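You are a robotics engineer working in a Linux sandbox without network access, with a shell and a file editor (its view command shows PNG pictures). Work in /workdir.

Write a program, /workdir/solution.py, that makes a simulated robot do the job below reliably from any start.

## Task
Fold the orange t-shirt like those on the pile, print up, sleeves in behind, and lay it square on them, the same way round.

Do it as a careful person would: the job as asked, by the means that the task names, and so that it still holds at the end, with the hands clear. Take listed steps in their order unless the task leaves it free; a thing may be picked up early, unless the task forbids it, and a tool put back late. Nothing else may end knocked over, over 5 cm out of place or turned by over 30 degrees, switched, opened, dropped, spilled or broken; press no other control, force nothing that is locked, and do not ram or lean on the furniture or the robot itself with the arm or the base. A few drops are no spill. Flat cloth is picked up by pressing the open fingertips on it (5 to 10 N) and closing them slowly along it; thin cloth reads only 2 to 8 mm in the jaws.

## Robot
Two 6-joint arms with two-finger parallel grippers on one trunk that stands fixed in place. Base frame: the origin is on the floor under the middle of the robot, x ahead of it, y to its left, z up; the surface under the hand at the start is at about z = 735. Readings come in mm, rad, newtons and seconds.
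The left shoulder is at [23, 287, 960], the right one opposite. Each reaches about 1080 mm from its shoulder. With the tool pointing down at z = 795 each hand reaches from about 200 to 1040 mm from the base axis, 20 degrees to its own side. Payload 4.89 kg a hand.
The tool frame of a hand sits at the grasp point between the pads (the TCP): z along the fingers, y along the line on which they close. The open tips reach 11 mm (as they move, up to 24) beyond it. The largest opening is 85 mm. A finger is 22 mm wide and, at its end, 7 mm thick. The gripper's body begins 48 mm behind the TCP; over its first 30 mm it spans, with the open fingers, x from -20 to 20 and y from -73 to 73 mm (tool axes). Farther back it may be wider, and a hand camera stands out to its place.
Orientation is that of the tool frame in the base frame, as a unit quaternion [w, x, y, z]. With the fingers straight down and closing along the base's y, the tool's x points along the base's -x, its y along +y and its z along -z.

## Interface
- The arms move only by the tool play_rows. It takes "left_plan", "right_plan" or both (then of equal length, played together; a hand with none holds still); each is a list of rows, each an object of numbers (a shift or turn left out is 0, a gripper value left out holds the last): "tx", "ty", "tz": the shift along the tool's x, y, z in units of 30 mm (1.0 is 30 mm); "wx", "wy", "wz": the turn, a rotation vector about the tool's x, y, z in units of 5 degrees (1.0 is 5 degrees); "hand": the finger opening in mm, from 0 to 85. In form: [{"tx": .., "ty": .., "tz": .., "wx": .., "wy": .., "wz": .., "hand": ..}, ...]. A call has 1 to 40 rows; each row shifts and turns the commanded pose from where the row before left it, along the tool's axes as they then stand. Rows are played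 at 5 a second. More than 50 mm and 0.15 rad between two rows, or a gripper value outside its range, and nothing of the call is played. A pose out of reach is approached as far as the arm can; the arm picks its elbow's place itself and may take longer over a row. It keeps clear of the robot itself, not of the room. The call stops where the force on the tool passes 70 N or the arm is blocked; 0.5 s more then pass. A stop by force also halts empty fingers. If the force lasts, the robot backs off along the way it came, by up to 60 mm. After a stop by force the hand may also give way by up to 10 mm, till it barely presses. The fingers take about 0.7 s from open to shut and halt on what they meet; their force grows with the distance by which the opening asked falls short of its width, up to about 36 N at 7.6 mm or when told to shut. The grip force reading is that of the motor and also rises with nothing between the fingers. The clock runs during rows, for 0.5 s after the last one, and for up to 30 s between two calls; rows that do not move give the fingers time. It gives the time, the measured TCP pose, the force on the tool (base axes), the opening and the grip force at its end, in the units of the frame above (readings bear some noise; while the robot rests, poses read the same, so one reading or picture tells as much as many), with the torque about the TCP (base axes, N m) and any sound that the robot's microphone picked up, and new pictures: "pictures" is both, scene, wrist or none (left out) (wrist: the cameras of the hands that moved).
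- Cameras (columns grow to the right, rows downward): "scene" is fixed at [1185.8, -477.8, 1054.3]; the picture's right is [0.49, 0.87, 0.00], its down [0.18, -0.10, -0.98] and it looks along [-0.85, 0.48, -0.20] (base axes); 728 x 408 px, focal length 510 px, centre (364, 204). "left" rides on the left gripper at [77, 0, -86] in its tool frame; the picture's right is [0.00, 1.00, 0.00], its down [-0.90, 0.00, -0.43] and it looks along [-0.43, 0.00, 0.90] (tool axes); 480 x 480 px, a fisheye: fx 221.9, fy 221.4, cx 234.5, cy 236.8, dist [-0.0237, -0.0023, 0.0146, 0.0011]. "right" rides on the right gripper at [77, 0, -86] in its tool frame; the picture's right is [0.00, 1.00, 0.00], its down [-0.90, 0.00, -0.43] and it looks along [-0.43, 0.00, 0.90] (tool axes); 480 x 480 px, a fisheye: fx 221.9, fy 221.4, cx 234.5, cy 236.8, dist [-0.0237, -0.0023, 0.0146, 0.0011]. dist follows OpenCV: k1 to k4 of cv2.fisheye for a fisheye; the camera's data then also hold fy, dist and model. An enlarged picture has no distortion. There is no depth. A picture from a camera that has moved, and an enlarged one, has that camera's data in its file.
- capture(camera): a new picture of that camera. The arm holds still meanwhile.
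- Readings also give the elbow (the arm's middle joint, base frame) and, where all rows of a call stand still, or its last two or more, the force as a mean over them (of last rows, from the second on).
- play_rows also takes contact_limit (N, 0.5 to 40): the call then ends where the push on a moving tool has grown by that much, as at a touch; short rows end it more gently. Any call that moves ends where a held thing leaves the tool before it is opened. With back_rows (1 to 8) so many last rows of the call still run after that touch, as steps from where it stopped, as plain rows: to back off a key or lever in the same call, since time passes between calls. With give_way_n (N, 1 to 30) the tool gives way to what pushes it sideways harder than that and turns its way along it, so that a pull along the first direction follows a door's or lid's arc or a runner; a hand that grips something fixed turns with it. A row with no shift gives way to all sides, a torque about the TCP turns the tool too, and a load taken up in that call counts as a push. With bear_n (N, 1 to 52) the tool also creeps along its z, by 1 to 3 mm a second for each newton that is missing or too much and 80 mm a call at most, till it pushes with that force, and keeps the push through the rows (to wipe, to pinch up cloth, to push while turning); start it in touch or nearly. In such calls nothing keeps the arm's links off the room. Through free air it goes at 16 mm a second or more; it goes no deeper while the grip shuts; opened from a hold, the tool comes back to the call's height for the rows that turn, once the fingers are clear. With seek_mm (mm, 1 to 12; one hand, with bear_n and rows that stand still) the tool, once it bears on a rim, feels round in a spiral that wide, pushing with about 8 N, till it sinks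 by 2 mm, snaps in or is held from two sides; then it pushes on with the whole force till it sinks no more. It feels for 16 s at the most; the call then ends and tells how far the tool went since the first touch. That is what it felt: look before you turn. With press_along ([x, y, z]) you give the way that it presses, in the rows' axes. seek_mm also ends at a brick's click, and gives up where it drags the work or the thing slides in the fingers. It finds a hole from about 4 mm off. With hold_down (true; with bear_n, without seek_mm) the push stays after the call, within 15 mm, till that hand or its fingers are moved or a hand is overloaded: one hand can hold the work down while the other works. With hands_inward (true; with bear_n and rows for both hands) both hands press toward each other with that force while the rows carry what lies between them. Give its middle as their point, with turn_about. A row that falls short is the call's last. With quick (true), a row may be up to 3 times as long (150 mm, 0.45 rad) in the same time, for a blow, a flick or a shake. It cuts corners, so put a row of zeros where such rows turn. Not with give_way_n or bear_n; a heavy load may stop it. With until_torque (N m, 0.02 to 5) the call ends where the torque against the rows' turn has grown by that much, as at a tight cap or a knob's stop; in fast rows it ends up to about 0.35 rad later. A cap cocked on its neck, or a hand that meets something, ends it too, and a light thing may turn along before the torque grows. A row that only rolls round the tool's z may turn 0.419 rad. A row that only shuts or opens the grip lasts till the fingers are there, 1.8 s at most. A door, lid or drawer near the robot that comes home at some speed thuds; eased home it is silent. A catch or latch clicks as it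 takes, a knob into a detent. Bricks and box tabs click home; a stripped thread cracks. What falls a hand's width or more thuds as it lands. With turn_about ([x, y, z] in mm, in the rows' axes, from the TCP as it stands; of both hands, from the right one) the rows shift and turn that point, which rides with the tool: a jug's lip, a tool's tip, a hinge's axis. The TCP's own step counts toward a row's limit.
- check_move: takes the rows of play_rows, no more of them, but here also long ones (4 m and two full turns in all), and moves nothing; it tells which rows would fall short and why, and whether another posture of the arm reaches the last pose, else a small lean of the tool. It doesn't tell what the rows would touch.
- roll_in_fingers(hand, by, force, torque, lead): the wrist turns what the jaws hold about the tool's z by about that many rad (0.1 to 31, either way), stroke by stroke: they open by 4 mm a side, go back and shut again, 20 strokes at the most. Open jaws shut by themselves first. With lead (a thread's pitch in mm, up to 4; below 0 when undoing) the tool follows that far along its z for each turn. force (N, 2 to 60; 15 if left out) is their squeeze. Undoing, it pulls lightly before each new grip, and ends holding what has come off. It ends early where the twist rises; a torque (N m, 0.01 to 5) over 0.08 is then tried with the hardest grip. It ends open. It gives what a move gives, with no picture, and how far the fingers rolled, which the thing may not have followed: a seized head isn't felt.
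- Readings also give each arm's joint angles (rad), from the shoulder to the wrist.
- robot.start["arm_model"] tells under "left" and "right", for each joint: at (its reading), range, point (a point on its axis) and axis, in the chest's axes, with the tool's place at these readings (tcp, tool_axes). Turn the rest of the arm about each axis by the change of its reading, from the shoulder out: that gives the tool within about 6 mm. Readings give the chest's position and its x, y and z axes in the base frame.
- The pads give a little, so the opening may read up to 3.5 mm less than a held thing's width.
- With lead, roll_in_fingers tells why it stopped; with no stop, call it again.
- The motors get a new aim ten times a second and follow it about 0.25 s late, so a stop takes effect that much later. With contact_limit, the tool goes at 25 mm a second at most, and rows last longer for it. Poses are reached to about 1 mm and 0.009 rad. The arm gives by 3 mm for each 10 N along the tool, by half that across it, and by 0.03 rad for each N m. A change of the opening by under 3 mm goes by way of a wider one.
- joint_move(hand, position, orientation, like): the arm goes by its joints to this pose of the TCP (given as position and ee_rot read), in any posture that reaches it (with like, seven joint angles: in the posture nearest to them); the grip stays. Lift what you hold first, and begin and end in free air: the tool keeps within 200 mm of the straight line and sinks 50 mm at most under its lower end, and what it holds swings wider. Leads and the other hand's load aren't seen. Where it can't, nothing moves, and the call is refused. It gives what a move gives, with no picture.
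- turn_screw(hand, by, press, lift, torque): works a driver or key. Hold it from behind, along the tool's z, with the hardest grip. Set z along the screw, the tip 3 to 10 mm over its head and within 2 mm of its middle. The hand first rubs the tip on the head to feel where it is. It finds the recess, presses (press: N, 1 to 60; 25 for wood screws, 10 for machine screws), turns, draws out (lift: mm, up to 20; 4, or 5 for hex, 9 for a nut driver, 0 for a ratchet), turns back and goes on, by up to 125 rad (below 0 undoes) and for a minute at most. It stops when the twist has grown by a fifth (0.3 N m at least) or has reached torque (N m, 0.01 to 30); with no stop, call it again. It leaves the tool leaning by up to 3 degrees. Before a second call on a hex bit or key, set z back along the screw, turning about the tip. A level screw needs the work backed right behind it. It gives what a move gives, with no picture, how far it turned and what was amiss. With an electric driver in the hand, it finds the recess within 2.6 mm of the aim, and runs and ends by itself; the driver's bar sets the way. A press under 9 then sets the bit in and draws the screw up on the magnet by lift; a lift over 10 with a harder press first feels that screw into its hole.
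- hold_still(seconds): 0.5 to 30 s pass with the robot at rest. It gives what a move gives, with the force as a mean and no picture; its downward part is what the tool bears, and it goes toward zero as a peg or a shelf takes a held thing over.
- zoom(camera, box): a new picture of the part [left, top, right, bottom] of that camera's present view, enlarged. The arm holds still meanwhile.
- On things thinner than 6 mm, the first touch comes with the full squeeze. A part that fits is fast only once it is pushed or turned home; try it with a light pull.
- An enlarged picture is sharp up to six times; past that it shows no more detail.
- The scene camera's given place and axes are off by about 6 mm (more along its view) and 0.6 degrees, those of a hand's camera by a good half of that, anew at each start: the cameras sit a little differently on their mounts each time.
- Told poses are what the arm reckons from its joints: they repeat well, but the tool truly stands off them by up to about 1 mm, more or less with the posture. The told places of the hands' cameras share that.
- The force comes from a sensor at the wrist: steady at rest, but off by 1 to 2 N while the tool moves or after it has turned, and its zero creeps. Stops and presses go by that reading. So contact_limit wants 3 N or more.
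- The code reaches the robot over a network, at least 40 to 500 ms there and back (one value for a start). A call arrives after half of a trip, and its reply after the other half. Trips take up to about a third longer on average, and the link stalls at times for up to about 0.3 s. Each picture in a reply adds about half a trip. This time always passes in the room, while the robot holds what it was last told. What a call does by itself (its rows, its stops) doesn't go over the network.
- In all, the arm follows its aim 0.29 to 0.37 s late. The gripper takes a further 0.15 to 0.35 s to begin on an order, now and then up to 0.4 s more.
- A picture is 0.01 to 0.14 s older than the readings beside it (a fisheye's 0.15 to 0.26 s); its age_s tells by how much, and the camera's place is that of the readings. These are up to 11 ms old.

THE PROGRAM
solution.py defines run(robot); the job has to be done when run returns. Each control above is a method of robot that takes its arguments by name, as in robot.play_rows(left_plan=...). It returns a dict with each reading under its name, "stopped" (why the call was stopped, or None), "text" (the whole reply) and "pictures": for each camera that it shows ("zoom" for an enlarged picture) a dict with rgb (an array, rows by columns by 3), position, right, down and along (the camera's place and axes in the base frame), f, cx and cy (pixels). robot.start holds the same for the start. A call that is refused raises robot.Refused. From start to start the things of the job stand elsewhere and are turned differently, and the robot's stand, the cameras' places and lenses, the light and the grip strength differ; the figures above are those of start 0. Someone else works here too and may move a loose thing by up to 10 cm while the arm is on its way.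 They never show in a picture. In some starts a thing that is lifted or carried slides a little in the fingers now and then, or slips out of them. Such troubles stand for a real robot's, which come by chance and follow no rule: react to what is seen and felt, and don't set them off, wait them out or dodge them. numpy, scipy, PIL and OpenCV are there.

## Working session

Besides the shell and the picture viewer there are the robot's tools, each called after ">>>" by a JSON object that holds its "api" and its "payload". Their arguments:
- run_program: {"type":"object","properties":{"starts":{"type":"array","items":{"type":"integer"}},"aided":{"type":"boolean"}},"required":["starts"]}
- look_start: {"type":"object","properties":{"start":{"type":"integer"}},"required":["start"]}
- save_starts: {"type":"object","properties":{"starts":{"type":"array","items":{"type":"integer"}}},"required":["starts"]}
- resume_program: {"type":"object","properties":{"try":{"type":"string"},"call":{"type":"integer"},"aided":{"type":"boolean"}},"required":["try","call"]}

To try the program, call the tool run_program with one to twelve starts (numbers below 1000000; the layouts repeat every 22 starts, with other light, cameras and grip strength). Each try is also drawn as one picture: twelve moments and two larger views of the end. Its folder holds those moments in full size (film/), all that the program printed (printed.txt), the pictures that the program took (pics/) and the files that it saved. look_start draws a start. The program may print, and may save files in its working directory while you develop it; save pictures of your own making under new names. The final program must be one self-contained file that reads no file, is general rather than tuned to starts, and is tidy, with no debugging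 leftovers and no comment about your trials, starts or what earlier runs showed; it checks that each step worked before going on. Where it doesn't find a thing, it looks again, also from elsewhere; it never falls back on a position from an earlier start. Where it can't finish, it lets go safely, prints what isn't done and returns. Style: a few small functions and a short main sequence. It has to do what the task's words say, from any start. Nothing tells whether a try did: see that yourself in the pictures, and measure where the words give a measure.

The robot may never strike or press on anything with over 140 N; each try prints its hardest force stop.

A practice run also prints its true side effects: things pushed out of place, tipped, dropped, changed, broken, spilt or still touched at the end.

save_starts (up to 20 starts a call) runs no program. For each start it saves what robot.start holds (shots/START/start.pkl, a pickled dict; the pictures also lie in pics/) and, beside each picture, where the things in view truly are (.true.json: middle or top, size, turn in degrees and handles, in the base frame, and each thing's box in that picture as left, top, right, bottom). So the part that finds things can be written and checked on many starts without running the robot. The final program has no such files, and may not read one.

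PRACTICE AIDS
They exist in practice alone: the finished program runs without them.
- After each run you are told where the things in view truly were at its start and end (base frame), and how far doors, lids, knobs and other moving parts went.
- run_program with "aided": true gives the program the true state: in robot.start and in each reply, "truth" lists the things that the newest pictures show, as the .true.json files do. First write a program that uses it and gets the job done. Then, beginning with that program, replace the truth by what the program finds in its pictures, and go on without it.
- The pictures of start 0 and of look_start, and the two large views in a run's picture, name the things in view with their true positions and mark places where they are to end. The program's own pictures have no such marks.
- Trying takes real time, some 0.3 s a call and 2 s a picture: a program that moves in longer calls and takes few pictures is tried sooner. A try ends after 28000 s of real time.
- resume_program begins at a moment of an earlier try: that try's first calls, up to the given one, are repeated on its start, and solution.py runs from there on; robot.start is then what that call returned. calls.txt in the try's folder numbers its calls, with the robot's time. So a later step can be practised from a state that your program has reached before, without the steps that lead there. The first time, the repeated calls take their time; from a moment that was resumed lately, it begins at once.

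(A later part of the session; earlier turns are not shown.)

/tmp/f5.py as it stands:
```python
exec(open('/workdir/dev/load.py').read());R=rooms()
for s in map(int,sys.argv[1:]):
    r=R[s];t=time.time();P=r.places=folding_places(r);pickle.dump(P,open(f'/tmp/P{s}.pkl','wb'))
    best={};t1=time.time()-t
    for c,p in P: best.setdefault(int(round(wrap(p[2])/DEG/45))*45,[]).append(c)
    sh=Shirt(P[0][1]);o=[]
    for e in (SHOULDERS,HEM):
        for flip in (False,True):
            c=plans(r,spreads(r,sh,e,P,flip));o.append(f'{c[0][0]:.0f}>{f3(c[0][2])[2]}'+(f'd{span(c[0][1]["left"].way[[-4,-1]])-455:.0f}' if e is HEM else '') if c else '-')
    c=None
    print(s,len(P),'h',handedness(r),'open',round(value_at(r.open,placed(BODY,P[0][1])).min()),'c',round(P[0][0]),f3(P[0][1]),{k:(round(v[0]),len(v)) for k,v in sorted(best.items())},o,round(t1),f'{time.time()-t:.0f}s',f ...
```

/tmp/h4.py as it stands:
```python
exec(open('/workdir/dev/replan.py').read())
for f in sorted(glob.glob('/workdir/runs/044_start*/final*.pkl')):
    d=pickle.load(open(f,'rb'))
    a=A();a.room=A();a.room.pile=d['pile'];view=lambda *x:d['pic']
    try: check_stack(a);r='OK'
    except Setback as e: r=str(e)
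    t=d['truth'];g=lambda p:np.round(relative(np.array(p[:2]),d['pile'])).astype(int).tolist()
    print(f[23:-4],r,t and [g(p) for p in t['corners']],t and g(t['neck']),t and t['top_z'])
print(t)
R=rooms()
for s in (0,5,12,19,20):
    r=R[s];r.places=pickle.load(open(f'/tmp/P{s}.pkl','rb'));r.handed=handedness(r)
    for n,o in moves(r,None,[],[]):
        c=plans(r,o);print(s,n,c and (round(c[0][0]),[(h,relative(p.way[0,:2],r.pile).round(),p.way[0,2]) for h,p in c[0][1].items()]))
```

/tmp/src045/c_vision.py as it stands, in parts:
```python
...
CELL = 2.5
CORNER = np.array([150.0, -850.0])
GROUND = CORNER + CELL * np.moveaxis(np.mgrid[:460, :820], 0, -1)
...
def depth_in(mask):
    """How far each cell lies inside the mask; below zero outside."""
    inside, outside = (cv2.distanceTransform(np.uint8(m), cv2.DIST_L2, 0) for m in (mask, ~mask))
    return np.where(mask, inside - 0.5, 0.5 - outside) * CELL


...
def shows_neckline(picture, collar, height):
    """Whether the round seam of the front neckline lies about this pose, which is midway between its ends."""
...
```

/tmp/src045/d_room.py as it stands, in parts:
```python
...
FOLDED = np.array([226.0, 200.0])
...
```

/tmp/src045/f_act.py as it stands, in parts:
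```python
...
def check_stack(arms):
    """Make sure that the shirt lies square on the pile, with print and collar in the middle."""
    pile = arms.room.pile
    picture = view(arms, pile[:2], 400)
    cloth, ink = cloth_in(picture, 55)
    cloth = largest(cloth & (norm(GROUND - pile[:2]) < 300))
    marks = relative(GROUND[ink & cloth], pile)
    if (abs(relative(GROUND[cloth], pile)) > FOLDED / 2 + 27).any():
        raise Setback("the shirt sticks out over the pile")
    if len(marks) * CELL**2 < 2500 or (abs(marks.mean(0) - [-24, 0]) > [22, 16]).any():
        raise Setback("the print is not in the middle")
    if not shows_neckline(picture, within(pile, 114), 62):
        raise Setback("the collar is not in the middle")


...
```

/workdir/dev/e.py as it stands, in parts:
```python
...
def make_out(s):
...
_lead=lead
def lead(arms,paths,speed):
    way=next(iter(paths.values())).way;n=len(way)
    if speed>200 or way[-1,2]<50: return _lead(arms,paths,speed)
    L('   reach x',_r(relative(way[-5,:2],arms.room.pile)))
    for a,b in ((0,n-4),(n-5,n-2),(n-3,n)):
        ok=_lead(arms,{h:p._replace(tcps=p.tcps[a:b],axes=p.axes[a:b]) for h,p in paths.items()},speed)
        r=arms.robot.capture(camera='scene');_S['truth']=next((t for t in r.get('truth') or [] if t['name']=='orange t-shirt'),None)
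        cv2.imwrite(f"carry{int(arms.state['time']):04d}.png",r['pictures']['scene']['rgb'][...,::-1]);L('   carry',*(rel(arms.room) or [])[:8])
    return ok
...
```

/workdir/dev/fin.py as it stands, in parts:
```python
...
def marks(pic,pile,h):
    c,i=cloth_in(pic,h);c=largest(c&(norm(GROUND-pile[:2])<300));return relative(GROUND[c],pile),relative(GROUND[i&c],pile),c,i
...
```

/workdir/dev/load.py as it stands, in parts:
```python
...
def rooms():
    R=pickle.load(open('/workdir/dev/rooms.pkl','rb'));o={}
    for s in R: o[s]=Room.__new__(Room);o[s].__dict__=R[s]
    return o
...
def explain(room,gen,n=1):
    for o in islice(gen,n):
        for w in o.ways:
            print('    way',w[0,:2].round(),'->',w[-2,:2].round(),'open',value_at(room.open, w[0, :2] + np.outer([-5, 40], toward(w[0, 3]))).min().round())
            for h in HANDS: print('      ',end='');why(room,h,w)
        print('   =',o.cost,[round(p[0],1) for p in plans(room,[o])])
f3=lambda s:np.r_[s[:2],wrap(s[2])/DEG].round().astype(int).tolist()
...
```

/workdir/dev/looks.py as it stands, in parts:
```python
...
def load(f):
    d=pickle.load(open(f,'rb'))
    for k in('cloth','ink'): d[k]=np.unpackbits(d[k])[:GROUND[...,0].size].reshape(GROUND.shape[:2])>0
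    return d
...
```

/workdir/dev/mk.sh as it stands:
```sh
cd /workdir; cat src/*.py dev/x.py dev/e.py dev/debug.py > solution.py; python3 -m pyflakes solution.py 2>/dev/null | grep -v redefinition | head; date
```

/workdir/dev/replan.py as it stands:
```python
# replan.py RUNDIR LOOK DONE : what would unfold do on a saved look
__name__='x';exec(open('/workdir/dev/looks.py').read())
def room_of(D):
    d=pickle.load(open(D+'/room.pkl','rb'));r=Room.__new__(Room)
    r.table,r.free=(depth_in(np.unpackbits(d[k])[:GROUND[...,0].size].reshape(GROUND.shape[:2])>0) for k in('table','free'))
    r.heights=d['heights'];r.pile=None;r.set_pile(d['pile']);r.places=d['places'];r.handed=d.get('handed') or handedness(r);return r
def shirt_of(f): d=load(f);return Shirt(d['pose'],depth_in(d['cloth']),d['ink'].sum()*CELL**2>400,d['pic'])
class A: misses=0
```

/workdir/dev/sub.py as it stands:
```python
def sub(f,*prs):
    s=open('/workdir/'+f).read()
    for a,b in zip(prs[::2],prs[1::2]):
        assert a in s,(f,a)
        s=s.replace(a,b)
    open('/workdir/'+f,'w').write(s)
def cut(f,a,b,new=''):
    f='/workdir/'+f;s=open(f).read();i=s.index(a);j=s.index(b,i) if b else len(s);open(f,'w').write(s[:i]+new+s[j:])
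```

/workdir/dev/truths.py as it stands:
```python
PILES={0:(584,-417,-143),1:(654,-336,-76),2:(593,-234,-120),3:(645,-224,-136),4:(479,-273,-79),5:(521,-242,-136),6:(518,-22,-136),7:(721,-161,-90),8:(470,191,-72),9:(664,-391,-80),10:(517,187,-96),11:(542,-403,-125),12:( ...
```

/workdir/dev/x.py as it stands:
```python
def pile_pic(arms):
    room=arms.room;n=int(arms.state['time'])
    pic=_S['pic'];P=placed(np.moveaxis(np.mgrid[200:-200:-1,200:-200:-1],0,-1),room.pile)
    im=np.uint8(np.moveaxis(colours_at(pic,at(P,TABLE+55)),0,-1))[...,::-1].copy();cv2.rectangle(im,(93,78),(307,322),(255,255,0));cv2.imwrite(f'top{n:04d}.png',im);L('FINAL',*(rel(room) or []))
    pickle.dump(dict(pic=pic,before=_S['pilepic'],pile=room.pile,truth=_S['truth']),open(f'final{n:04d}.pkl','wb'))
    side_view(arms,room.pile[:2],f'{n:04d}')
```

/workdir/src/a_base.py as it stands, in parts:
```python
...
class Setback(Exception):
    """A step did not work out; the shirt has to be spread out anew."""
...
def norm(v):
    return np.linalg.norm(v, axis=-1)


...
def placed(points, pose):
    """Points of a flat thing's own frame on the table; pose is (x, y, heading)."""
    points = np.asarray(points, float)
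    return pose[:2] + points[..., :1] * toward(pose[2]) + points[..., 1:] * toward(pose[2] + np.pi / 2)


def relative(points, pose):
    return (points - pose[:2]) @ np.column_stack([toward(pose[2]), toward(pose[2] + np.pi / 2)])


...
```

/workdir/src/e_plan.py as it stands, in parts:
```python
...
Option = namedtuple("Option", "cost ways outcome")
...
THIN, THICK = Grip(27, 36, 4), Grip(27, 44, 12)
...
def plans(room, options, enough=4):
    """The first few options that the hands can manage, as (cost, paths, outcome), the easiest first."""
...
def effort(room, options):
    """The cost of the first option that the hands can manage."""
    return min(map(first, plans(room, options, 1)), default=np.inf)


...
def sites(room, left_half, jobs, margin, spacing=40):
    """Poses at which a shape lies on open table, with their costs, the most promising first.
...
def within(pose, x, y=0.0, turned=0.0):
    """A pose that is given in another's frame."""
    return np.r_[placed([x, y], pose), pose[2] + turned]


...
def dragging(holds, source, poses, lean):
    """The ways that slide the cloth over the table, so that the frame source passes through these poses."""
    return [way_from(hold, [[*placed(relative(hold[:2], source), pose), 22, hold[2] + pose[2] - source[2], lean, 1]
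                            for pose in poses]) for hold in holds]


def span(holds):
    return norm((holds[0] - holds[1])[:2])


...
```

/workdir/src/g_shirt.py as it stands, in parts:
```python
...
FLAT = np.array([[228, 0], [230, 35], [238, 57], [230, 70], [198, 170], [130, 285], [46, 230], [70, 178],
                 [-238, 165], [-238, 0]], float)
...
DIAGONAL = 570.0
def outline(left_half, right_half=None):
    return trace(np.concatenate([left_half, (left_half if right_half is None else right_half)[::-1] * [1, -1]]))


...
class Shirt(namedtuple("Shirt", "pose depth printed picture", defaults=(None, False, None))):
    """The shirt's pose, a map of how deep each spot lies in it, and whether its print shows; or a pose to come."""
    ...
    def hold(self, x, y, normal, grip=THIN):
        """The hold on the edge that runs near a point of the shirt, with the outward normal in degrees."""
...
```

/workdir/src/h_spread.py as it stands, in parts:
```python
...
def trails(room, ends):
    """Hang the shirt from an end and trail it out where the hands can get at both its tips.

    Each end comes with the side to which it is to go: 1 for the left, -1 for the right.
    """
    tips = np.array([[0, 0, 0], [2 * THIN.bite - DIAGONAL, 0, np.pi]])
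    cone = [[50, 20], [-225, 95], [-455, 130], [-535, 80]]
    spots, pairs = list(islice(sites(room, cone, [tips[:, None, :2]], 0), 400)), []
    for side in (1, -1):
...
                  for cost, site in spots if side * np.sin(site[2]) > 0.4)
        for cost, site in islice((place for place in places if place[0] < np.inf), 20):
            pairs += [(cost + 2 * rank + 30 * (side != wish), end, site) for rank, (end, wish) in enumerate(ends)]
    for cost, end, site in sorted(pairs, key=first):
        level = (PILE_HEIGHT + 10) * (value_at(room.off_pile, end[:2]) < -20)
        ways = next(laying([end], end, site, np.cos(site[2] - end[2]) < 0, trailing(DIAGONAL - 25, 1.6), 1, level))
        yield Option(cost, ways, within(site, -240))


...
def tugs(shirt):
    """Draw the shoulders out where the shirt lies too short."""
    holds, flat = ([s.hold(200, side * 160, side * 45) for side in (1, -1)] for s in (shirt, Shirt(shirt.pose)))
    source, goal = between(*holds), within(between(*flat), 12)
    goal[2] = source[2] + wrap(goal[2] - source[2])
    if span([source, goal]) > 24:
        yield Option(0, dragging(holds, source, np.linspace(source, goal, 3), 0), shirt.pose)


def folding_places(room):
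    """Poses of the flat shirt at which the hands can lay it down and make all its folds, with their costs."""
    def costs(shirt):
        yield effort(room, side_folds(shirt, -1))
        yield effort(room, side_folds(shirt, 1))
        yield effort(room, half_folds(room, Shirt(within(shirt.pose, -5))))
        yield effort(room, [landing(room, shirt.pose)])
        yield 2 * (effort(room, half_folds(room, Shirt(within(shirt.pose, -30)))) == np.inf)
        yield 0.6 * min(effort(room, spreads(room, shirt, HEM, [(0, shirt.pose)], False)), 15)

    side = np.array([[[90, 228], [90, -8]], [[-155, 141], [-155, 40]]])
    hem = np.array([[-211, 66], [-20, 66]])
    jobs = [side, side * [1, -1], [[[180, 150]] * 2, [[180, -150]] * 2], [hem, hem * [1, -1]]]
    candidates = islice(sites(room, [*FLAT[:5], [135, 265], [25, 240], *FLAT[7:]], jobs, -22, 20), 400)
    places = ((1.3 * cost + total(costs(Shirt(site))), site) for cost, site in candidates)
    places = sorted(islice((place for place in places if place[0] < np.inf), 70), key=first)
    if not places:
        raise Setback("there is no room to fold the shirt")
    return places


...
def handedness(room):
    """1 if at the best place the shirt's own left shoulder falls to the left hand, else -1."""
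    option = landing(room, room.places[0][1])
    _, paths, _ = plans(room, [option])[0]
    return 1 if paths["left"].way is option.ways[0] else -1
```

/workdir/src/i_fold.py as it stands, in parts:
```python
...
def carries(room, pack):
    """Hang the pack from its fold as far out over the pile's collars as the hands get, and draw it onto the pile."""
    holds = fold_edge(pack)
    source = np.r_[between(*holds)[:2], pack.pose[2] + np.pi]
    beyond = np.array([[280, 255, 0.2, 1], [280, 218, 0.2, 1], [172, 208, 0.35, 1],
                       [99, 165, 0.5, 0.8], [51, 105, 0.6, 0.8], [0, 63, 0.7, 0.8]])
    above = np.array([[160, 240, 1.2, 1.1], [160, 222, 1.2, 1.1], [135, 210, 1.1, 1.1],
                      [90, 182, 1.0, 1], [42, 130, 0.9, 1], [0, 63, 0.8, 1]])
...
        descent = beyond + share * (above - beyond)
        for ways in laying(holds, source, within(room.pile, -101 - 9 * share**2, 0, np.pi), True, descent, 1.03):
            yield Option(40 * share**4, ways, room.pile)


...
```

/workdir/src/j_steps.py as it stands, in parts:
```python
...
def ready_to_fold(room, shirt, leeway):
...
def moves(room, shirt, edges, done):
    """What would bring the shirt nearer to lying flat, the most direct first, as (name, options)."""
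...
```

```bash
cd /workdir && export OMP_NUM_THREADS=1 OPENBLAS_NUM_THREADS=1; pkill -f f5.py; python3 - <<'E'
exec(open('dev/sub.py').read())
cut('src/f_act.py','    marks = relative(GROUND[ink & cloth], pile)','    if not shows_neckline(picture, within(pile','''    points, marks = relative(GROUND[cloth], pile), relative(GROUND[ink & cloth], pile)
    if len(marks) * CELL**2 < 2500 or (abs(marks.mean(0) - [-24, 0]) > [22, 16]).any():
        raise Setback("the print is not in the middle")
    if (abs(points) > FOLDED / 2 + 27).any() or abs(points - marks.mean(0))[:, 1].max() > FOLDED[1] / 2 + 27:
        raise Setback("the shirt sticks out over the pile")
''')
E
(python3 /tmp/f5.py 7 8 10 18 19 21 > /tmp/o1 2>&1 &)
cat > /tmp/h3.py <<'E'
exec(open('/workdir/dev/replan.py').read())
for f,done in [('178/look0024',''),('178/look0059','t'),('178/look0088','tt'),('178/look0120','tts'),('178/look0156','ttsp'),('178/look0156','ttsph'),('178/look0191','tts'),('179/look0147','ttsp'),('179/look0317','ttsp'),('176/look0169','ttsp'),('176/look0169','ttsph'),('176/look0428','ttsp'),('176/look0624','tts'),('187/look0146','tts'),('187/look0187','ttsp'),('188/look0167','ttsp'),('191/look0458','tts')]:
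    s=int(f[:3]);D='/workdir/runs/045_start'+f[:3];r=room_of(D);r.places=pickle.load(open(f'/tmp/P{s%22}.pkl','rb'));r.handed=handedness(r);sh=shirt_of(f'/workdir/runs/045_start{f}.pkl');T=load(f'/workdir/runs/045_start{f}.pkl')['truth']
    done=[dict(t='trail',s='stretch',p='shoulders',h='hem')[c] for c in done];t=time.time();edges=[]
    if done[-1:]!=['trail']: sh,edges=make_out(sh)
    print(f,[e.name for e in edges],sh.printed,edges and ready_to_fold(r,sh,0),end=' ')
    for name,options in moves(r,sh,edges,done):
        c=plans(r,options);print(name,end=' ')
        if c:
            P=np.array(T['own_corners']+[T['neck']])[:,:2]
            print(round(c[0][0]),f3(c[0][2]),[(h[0],['h0','h1','S2','S3','n'][norm(P-p.way[0,:2]).argmin()],round(norm(P-p.way[0,:2]).min())) for h,p in c[0][1].items()],end=' ');break
    print(f'{time.time()-t:.0f}s',flush=True)
E
timeout 500 python3 /tmp/h3.py; sleep 20; cat /tmp/o1
```

```text
178/look0024 [] False [] Traceback (most recent call last):
  File "/tmp/h3.py", line 8, in <module>
    c=plans(r,options);print(name,end=' ')
  File "/workdir/src/e_plan.py", line 121, in plans
    for option in islice(options, 500):
                  ~~~~~~^^^^^^^^^^^^^^
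  File "/workdir/src/h_spread.py", line 22, in trails
    for cost, site in islice((place for place in places if place[0] < np.inf), 20):
                      ~~~~~~^^^^^^^^^^^^^^^^^^^^^^^^^^^^^^^^^^^^^^^^^^^^^^^^^^^^^^
  File "/workdir/src/h_spread.py", line 22, in <genexpr>
    for cost, site in islice((place for place in places if place[0] < np.inf), 20):
                                                 ^^^^^^
  File "/workdir/src/h_spread.py", line 20, in <genexpr>
    places = ((effort(room, [Option(cost, [way_from(within(site, *tip)) for tip in tips], site)]), site)
               ~~~~~~^^^^^^^^^^^^^^^^^^^^^^^^^^^^^^^^^^^^^^^^^^^^^^^^^^^^^^^^^^^^^^^^^^^^^^^^^^^^
  File "/workdir/src/e_plan.py", line 134, in effort
    return min(map(first, plans(room, options, 1)), default=np.inf)
                          ~~~~~^^^^^^^^^^^^^^^^^^
  File "/workdir/src/e_plan.py", line 126, in plans
    found += islice((plan for plan in sorted(rated, key=first) if all_clear(room, plan[1])), 1)
  File "/workdir/src/e_plan.py", line 126, in <genexpr>
    found += islice((plan for plan in sorted(rated, key=first) if all_clear(room, plan[1])), 1)
                                                                  ~~~~~~~~~^^^^^^^^^^^^^^^
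  File "/workdir/src/e_plan.py", line 95, in all_clear
    axes = Slerp(stops, Rotation.from_matrix(path.axes))(marks).as_matrix()
           ~~~~~^^^^^^^^^^^^^^^^^^^^^^^^^^^^^^^^^^^^^^^^
  File "scipy/spatial/transform/_rotation.pyx", line 3764, in scipy.spatial.transform._rotation.Slerp.__init__
ValueError: `rotations` must be a sequence of at least 2 rotations.
```

```bash
cd /workdir && export OMP_NUM_THREADS=1 OPENBLAS_NUM_THREADS=1; python3 - <<'E'
exec(open('dev/sub.py').read())
cut('src/h_spread.py','    tips = np.array([[0, 0, 0]','            pairs +=','''    def taken_up(cost, site):
        return effort(room, [Option(cost, dragging([within(site, *tip) for tip in tips], site, [site], 0), site)])

    tips = np.array([[0, 0, 0], [2 * THIN.bite - DIAGONAL, 0, np.pi]])
    cone = [[50, 20], [-225, 95], [-455, 130], [-535, 80]]
    spots, pairs = list(islice(sites(room, cone, [tips[:, None, :2]], 0), 400)), []
    for side in (1, -1):
        places = ((taken_up(cost, site), site) for cost, site in spots if side * np.sin(site[2]) > 0.4)
        for cost, site in islice((place for place in places if place[0] < np.inf), 20):
''')
E
timeout 560 python3 /tmp/h3.py; cat /tmp/o1
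```

```text
178/look0024 [] False [] trail 1 [896, -122, -72] [('r', 'S3', 13)] 3s
178/look0059 [] False [] stretch trail 2 [900, -45, 102] [('r', 'S2', 13)] 3s
178/look0088 [] False [] stretch 6 [920, 10, 0] [('l', 'S2', 22), ('r', 'h0', 32)] 1s
178/look0120 ['shoulders'] True False shoulders 36 [890, 10, -6] [('r', 'h1', 91), ('l', 'S2', 110)] 1s
178/look0156 ['hem'] False False hem 44 [890, 10, -6] [('r', 'h0', 21), ('l', 'h1', 31)] 1s
178/look0156 ['hem'] False False tug hem 44 [890, 10, -6] [('r', 'h0', 21), ('l', 'h1', 31)] 1s
178/look0191 ['shoulders'] False False shoulders shoulders 36 [890, 10, -6] [('r', 'h1', 16), ('l', 'n', 28)] 2s
179/look0147 ['hem'] False False hem 35 [850, 30, -18] [('r', 'h0', 44), ('l', 'h1', 30)] 1s
179/look0317 ['hem'] False False hem 36 [850, 30, -18] [('r', 'h0', 32), ('l', 'h1', 29)] 1s
176/look0169 ['hem', 'shoulders'] False False hem 35 [870, -90, 12] [('r', 'h0', 31), ('l', 'h1', 32)] 1s
176/look0169 ['hem', 'shoulders'] False False tug hem 35 [870, -90, 12] [('r', 'h0', 31), ('l', 'h1', 32)] 1s
176/look0428 ['hem'] False False hem 33 [870, -90, 12] [('r', 'h0', 30), ('l', 'h1', 41)] 1s
176/look0624 ['hem'] False False hem 32 [870, -90, 12] [('r', 'h0', 32), ('l', 'h1', 40)] 1s
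187/look0146 ['shoulders'] True False shoulders 25 [850, -90, 12] [('r', 'h1', 41), ('l', 'S2', 88)] 2s
187/look0187 ['hem', 'shoulders'] False True hem 29 [810, -130, 6] [('r', 'h0', 26), ('l', 'h1', 29)] 3s
188/look0167 ['hem', 'shoulders'] False False hem 22 [830, 30, 0] [('r', 'h0', 30), ('l', 'h1', 34)] 1s
191/look0458 ['shoulders'] False False shoulders 21 [790, 130, 12] [('l', 'S2', 134), ('r', 'S3', 67)] 2s
7 40 h 1 open -18 c 23 [850, 110, -12] {0: (23, 38), 90: (34, 2)} ['26>-12', '43>84', '29>-12d-15', '43>84d-50'] 36 45s
```

```bash
cd /workdir && export OMP_NUM_THREADS=1 OPENBLAS_NUM_THREADS=1; cat > /tmp/c6.py <<'E'
exec(open('/workdir/dev/load.py').read());R=rooms()
def synth(p,slack):
    F=FLAT.copy();F[5]=[130,215];F[F[:,0]>0,0]-=slack
    m=cv2.fillPoly(np.zeros(GROUND.shape[:2],np.uint8),[np.int32(((placed(outline(F),p)-CORNER)/CELL)[:,::-1])],1)>0
    return Shirt(p,depth_in(m))
for s in (0,2,3,19):
    r=R[s];P=r.places=pickle.load(open(f'/tmp/P{s}.pkl','rb'))
    for slack in (20,40,70):
        sh,e=make_out(synth(P[0][1],slack));print(s,slack,[x.name for x in e],ready_to_fold(r,sh,2),effort(r,tugs(sh)))
        if slack==40: explain(r,tugs(sh))
E
python3 /tmp/c6.py; cat /tmp/o1
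```

```text
0 20 ['hem', 'shoulders'] False inf
0 40 ['hem'] False 1.7858152691540412
    way [993.  52.] -> [1012.   56.] open 81.0
      left [17, 98, 84, 56] True
      right [0, 39, 21, 2] False
    way [1041. -171.] -> [1060. -167.] open 140.0
      left [0, 0, 0, 0] False
      right [11, 94, 71, 41] True
   = 0 [np.float64(1.8)]
0 70 ['hem'] False 1.5840795270429873
2 20 ['hem', 'shoulders'] False inf
2 40 ['hem'] False 2.462787429619036
    way [1050.  105.] -> [1070.  103.] open 95.0
      left [5, 62, 30, 7] True
      right [0, 0, 0, 0] False
    way [1028. -119.] -> [1048. -121.] open 222.0
      left [0, 0, 0, 0] False
      right [14, 85, 66, 42] True
   = 0 [np.float64(2.5)]
2 70 ['hem'] False inf
3 20 ['hem', 'shoulders'] False inf
3 40 ['hem'] False 1.613323532171025
    way [1029.   92.] -> [1048.   86.] open 82.0
      left [7, 85, 55, 30] True
      right [0, 0, 0, 0] False
    way [ 959. -123.] -> [ 978. -130.] open 184.0
      left [0, 31, 17, 0] False
      right [24, 139, 131, 114] True
   = 0 [np.float64(1.6)]
3 70 ['hem'] False 1.4569003650035846
19 20 ['hem', 'shoulders'] False inf
19 40 ['hem'] False 1.7951595052636737
    way [993.  72.] -> [1012.   76.] open 67.0
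      left [19, 105, 90, 60] True
      right [0, 32, 12, 0] False
    way [1041. -151.] -> [1060. -147.] open 132.0
      left [0, 0, 0, 0] False
      right [11, 89, 69, 38] True
   = 0 [np.float64(1.8)]
19 70 ['hem'] False 1.6460455650577057
7 40 h 1 open -18 c 23 [850, 110, -12] {0: (23, 38), 90: (34, 2)} ['26>-12', '43>84', '29>-12d-15', '43>84d-50'] 36 45s
8 21 h -1 open -22 c 19 [750, 290, 96] {90: (19, 21)} ['21>96', '-', '26>96d-15', '32>96d-15'] 19 22s
```

```bash
cd /workdir && export OMP_NUM_THREADS=1 OPENBLAS_NUM_THREADS=1; python3 - <<'E'
exec(open('dev/sub.py').read())
cut('src/h_spread.py','    holds, flat = ([s.hold(200','def folding_places','''    length, full = (np.mean([span([s.hold(222, y, 0), s.hold(-238, y, 180)]) for y in (95, -95)])
                    for s in (shirt, Shirt(shirt.pose)))
    slack = full - length
    if slack > 14:
        holds = [shirt.hold(186 - slack, side * 186, side * 45) for side in (1, -1)]
        yield Option(0, dragging(holds, shirt.pose, [shirt.pose, within(shirt.pose, slack + 10)], 0), shirt.pose)


''')
E
python3 /tmp/c6.py | grep "^[0-9]"; sleep 120; cat /tmp/o1; sh dev/mk.sh
```

```text
0 20 ['hem', 'shoulders'] False 0.9722697995992389
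0 40 ['hem'] False 0.8877081394176811
0 70 ['hem'] False 0.7671734365011592
2 20 ['hem', 'shoulders'] False 1.273870339311225
2 40 ['hem'] False 1.220847824800631
2 70 ['hem'] False 0.8642751143533285
3 20 ['hem', 'shoulders'] False 1.1144423087307536
3 40 ['hem'] False 0.9102991545089414
3 70 ['hem'] False 0.7622839592761654
19 20 ['hem', 'shoulders'] False 0.9665776675570261
19 40 ['hem'] False 0.8968444143555646
19 70 ['hem'] False 0.7523421359978325
7 40 h 1 open -18 c 23 [850, 110, -12] {0: (23, 38), 90: (34, 2)} ['26>-12', '43>84', '29>-12d-15', '43>84d-50'] 36 45s
8 21 h -1 open -22 c 19 [750, 290, 96] {90: (19, 21)} ['21>96', '-', '26>96d-15', '32>96d-15'] 19 22s
10 7 h -1 open -18 c 28 [810, 230, 84] {90: (28, 7)} ['-', '-', '-', '-'] 7 11s
18 35 h 1 open -13 c 29 [810, 70, -36] {-45: (29, 10), 0: (32, 25)} ['-', '-', '37>-36d-15', '-'] 41 51s
19 26 h 1 open -6 c 32 [890, -50, 12] {0: (32, 24), 45: (41, 2)} ['-', '-', '42>12d-50', '-'] 26 28s
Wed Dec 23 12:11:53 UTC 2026
```

```bash
cd /workdir && export OMP_NUM_THREADS=1 OPENBLAS_NUM_THREADS=1; python3 - <<'E'
exec(open('dev/sub.py').read())
sub('src/i_fold.py',"descent = beyond + share * (above - beyond)","descent = np.repeat(beyond + share * (above - beyond), lingering, 0)","    for share in np.linspace(0, 1, 21):","    lingering = [4, 1, 1, 1, 1, 1]\n    for share in np.linspace(0, 1, 21):")
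cut('dev/e.py','    for a,b in ((0,n-4)','LIMIT','    return _lead(arms,paths,speed)\n')
E
sed -i '/^print(t)/,$d' /tmp/h4.py; sed -i 's/044_start/04[45]_start/' /tmp/h4.py; python3 /tmp/h4.py | cut -c1-150; python3 /tmp/h2.py 0 12 21 2; sh dev/mk.sh
```

```text
155/final0393 OK [[-121, 84], [-119, -84], [116, -92], [108, 91]] [121, 9] 815.0
155/final0435 the collar is not in the middle [[-124, 80], [-109, -85], [123, -71], [106, 80]] [115, 22] 833.0
157/final0304 the print is not in the middle [[-120, 32], [-121, -87], [112, -75], [111, 121]] [89, 17] 841.0
157/final0348 the print is not in the middle [[-134, -82], [84, -82], [113, 116], [-120, 47]] [68, 7] 841.0
158/final0319 the shirt sticks out over the pile [[-134, 87], [-126, -82], [105, -76], [92, 92]] [102, 18] 819.0
158/final0356 the print is not in the middle [[-147, -32], [12, -135], [145, -28], [117, 127]] [51, -97] 823.0
162/final0355 the print is not in the middle [[-112, 75], [-65, -77], [124, -88], [119, 83]] [114, 9] 828.0
162/final0390 the print is not in the middle [[-115, 66], [-61, -71], [129, -96], [97, 109]] [109, 31] 829.0
167/final0332 OK [[-111, -89], [119, -73], [94, 119], [-127, 83]] [126, 17] 818.0
167/final0369 OK [[-136, -83], [87, -105], [97, 98], [-127, 77]] [115, -12] 820.0
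174/final0347 OK [[-115, 88], [-120, -83], [111, -97], [112, 97]] [117, -15] 812.0
174/final0395 the print is not in the middle [[-138, 42], [-86, -84], [120, -27], [56, 149]] [94, 52] 820.0
175/final0420 the print is not in the middle [[-91, 85], [-93, -70], [98, -95], [136, 58]] [91, -30] 847.0
175/final0455 the print is not in the middle [[-140, -24], [26, -131], [147, 19], [-61, 81]] [39, -107] 822.0
183/final0448 the print is not in the middle [[-137, 73], [-88, -100], [126, -70], [87, 114]] [122, 25] 816.0
184/final0407 the shirt sticks out over the pile [[-109, 97], [-116, -89], [110, -102], [98, 130]] [115, -15] 815.0
186/final0725 the collar is not in the middle [[-118, 86], [-105, -95], [126, -78], [83, 118]] [121, 23] 818.0
187/final0384 OK [[-104, 93], [-119, -102], [102, -121], [102, 91]] [114, -22] 811.0
188/final0592 the print is not in the middle [[-120, 86], [-103, -92], [89, -96], [92, 113]] [95, 29] 825.0
191/final0691 OK [[-108, -103], [111, -86], [98, 93], [-113, 84]] [122, 4] 830.0
0 12 half 2.6 1s: direct 11 turn 16>18 11 x=97X[(0,[0,0,0],[0,0,0]),(-28,[0,0,30],[0,0,15])] 6s
12 0 half 2.3 0s:  turn 25>-42 24 x=77[(0,[0,0,0],[0,0,0]),(40,[0,16,0],[0,16,0])] 12s
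21 12 half 2.4 1s:  turn 11>-78 6 x=161[(-15,[0,0,0],[0,0,0]),(40,[0,0,0],[0,0,0])] 41s
2 -6 half 2.8 1s: 9 x=161X[(0,[0,0,-15],[0,0,0]),(-28,[13,0,30],[0,0,30])] 2s
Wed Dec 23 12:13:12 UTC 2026
```

```bash
cd /workdir && cat dev/mk.sh && wc -l src/*.py solution.py && cat dev/e.py dev/debug.py | head -150
```

```text
cd /workdir; cat src/*.py dev/x.py dev/e.py dev/debug.py > solution.py; python3 -m pyflakes solution.py 2>/dev/null | grep -v redefinition | head; date
   157 src/a_base.py
   112 src/b_arms.py
    96 src/c_vision.py
    75 src/d_room.py
   232 src/e_plan.py
   168 src/f_act.py
   110 src/g_shirt.py
   103 src/h_spread.py
    60 src/i_fold.py
   161 src/j_steps.py
  1386 solution.py
  2660 total
def rel(room):
    t=_S['truth']
    if not t: return None
    f=lambda p:_r([*relative(np.array(p[:2]),room.pile),p[2]-TABLE])
    return 'h',*map(f,t['own_corners'][:2]),'s',*map(f,t['own_corners'][2:]),'n',f(t['neck']),'box',*map(f,t.get('corners',[])),'top',t['top_z']-TABLE
_ha=handedness
def handedness(room):
    h=_ha(room);pickle.dump(dict(table=np.packbits(room.table>0),free=np.packbits(room.free>0),heights=room.heights,pile=room.pile,places=room.places,handed=h),open('room.pkl','wb'));return h
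_cs=check_stack
def check_stack(arms):
    try: _cs(arms);L('OKAY')
    except Setback as e: L('  SETBACK in check :',e);e.seen=1;raise
    finally: pile_pic(arms)
_un=unfold
def unfold(arms,pose,done):
    r=_un(arms,pose,done);L('  =',r[1]);return r
_mo=make_out
def make_out(s):
    r=_mo(s);L('  edges',[e.name for e in r[1]],r[0].printed,_f3(r[0].pose),round(np.percentile(r[0].misfits(BODY),95)));return r
_lp=look_at_pile
def look_at_pile(arms,spot):
    try: _lp(arms,spot)
    finally: _S['pilepic']=_S['pic'];pickle.dump(_S['pic'],open('pilepic.pkl','wb'))
_lead=lead
def lead(arms,paths,speed):
    way=next(iter(paths.values())).way;n=len(way)
    if speed>200 or way[-1,2]<50: return _lead(arms,paths,speed)
    L('   reach x',_r(relative(way[-5,:2],arms.room.pile)))
    return _lead(arms,paths,speed)
LIMIT=3600

# ---- dev hooks
import sys, pickle, time, traceback
PICS=globals().get('PICS');VERBOSE=globals().get('VERBOSE');_T0=time.time();_S={'n':0,'truth':None}
def L(*a):
    with open('log.txt','a') as f: print(*a,file=f)
def _r(x): return np.round(np.asarray(x,float)).astype(int).tolist()
def _wrapf(name,after=None,before=None):
    f=globals()[name]
    def g(*a,**k):
        if before: before(*a,**k)
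        try: r=f(*a,**k)
        except Setback as e:
            if not getattr(e,'seen',0): L('  SETBACK in',name,':',e,[a[0].state[h+'_width'] for h in HANDS] if isinstance(a[0],Arms) else '');e.seen=1
            raise
        if after: after(r,*a,**k)
        return r
    globals()[name]=g
_play=Arms.play
def _p(self,rows,**o):
    if PICS and any(self.holds(h) or 30<self.state[h+'_width']<40 and self.pose(h)[0][2]>765 for h in rows): o['pictures']=PICS
    ok=_play(self,rows,**o);s=self.state
    if not ok and 'contact_limit' not in o: L('  ! play',s['stopped'],[l for l in s['text'].split('\n') if 'reach' in l],[(_r(s[h+'_position']),s[h+'_joint angles'],s[h+'_width']) for h in rows])
    for l in s['text'].split('\n'):
        if 'sound' in l: L('  ! ',l)
    if VERBOSE: L('     .',round(s['time'],1),len(next(iter(rows.values()))),o,[(round((self.pose(h)[0]+24*self.pose(h)[1][:,2])[2]-TABLE),_r(s[h+'_ft_force']),s[h+'_width']) for h in rows],(s['stopped'] or '')[:60])
    return ok
Arms.play=_p
_move=Arms.move
def _m(self,paths,**k):
    ok=_move(self,paths,**k)
    for h,(t,a) in paths.items():
        if ok and norm(self.pose(h)[0]-t[-1])>7: L('   off',h,self.state['time'],_r(self.pose(h)[0]-t[-1]))
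    return ok
Arms.move=_m
def _pic(self,hand):
    r=self.robot.capture(camera=hand);_S['pic']=r['pictures'][hand]
    _S['truth']=next((t for t in r.get('truth') or [] if t['name']=='orange t-shirt'),None)
    return _S['pic']
Arms.picture=_pic
def _f3(s): return _r([s[0],s[1],wrap(s[2])/DEG])
def _look(r,arms,*a,**k):
    r=r or Shirt(arms.room.pile,-arms.room.off_pile)
    _S['n']+=1;t=_S['truth'];n=f"{int(arms.state['time']):04d}"
    ink=cloth_in(_S['pic'],8)[1]&(r.depth>0)
    _S['look']=(f'look{n}.pkl',dict(pic=_S['pic'],cloth=np.packbits(r.depth>0),ink=np.packbits(ink),truth=t,pile=arms.room.pile,pose=r.pose));_save()
    L(f"look{n} real={time.time()-_T0:.0f} area={(r.depth>0).sum()*CELL**2/1e3:.0f} ink={ink.sum()}",t and (t['lies_open'],t['top_z']))
    if time.time()-_T0>globals().get('LIMIT',3000): raise RuntimeError('time')
def _save(**k): _S['look'][1].update(k);pickle.dump(_S['look'][1],open(_S['look'][0],'wb'))
_wrapf('look_at_shirt',_look)
_fit=Shirt.fitted
def _fitted(self,line,*g):
    r=_fit(self,line,*g);m=r.misfits(line)
    if r.misfit(line)>7.5 and sys._getframe(1).f_code.co_name!='recognise': return r
    L('   fit',_f3(r.pose),'mean/90/95/max',_r([r.misfit(line),*np.percentile(m,[90,95,100])]),_r(r.misfits(outline(FLAT)).max()) if line is BODY else '');_save(line=placed(line,r.pose));return r
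Shirt.fitted=_fitted
def _perf(arms,shirt,ch,*a,**k):
    import sys
    if not ch: return
    _save(ways={h:p.way for h,p in ch[0][1].items()})
    L(f"  {sys._getframe(2).f_code.co_name} t={arms.state['time']:.0f} cpu={time.process_time():.0f} cost={ch[0][0]:.1f} to {_f3(ch[0][2])}",*[f"{h[0]}{_r(p.way[0,:2])} tilt {_r(np.arccos(-p.axes[[0,-1],2,2].clip(-1,1))/DEG)}" for h,p in ch[0][1].items()])
_wrapf('drift',lambda r,*a:norm(r)>7 and L('   drift',r))
_wrapf('pinch',lambda r,arms,paths,*a:L('   pinched',[arms.state[h+'_width'] for h in paths]))
_wrapf('perform',None,_perf)
for _n in ('recognise','lay_flat','fold_and_stack'): _wrapf(_n)
_wrapf('look_at_pile',lambda r,arms,*a:L('pile',_f3(arms.room.pile)))
def side_view(arms,spot,name):
    hand=min(HANDS,key=lambda h:abs(norm(homeward(h,spot))-850));home=unit(homeward(hand,spot));back,height=260,200
    x,z=unit(at(height*home,-back)),unit(at(-back*home,-height));axes=np.column_stack([x,np.cross(z,x),z])@turn([0,.25,0])
    arms.travel({hand:joints_for(hand,at(spot+back*home,TABLE+height)-axes@CAMERA,axes)})
    cv2.imwrite(f'side_{name}.png',arms.robot.zoom(camera=hand,box=[115,100,355,270])['pictures']['zoom']['rgb'][...,::-1])
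_run=run
def run(robot):
    try: _run(robot)
    except Exception: L(traceback.format_exc())
    L(f'end real={time.time()-_T0:.0f}')
```

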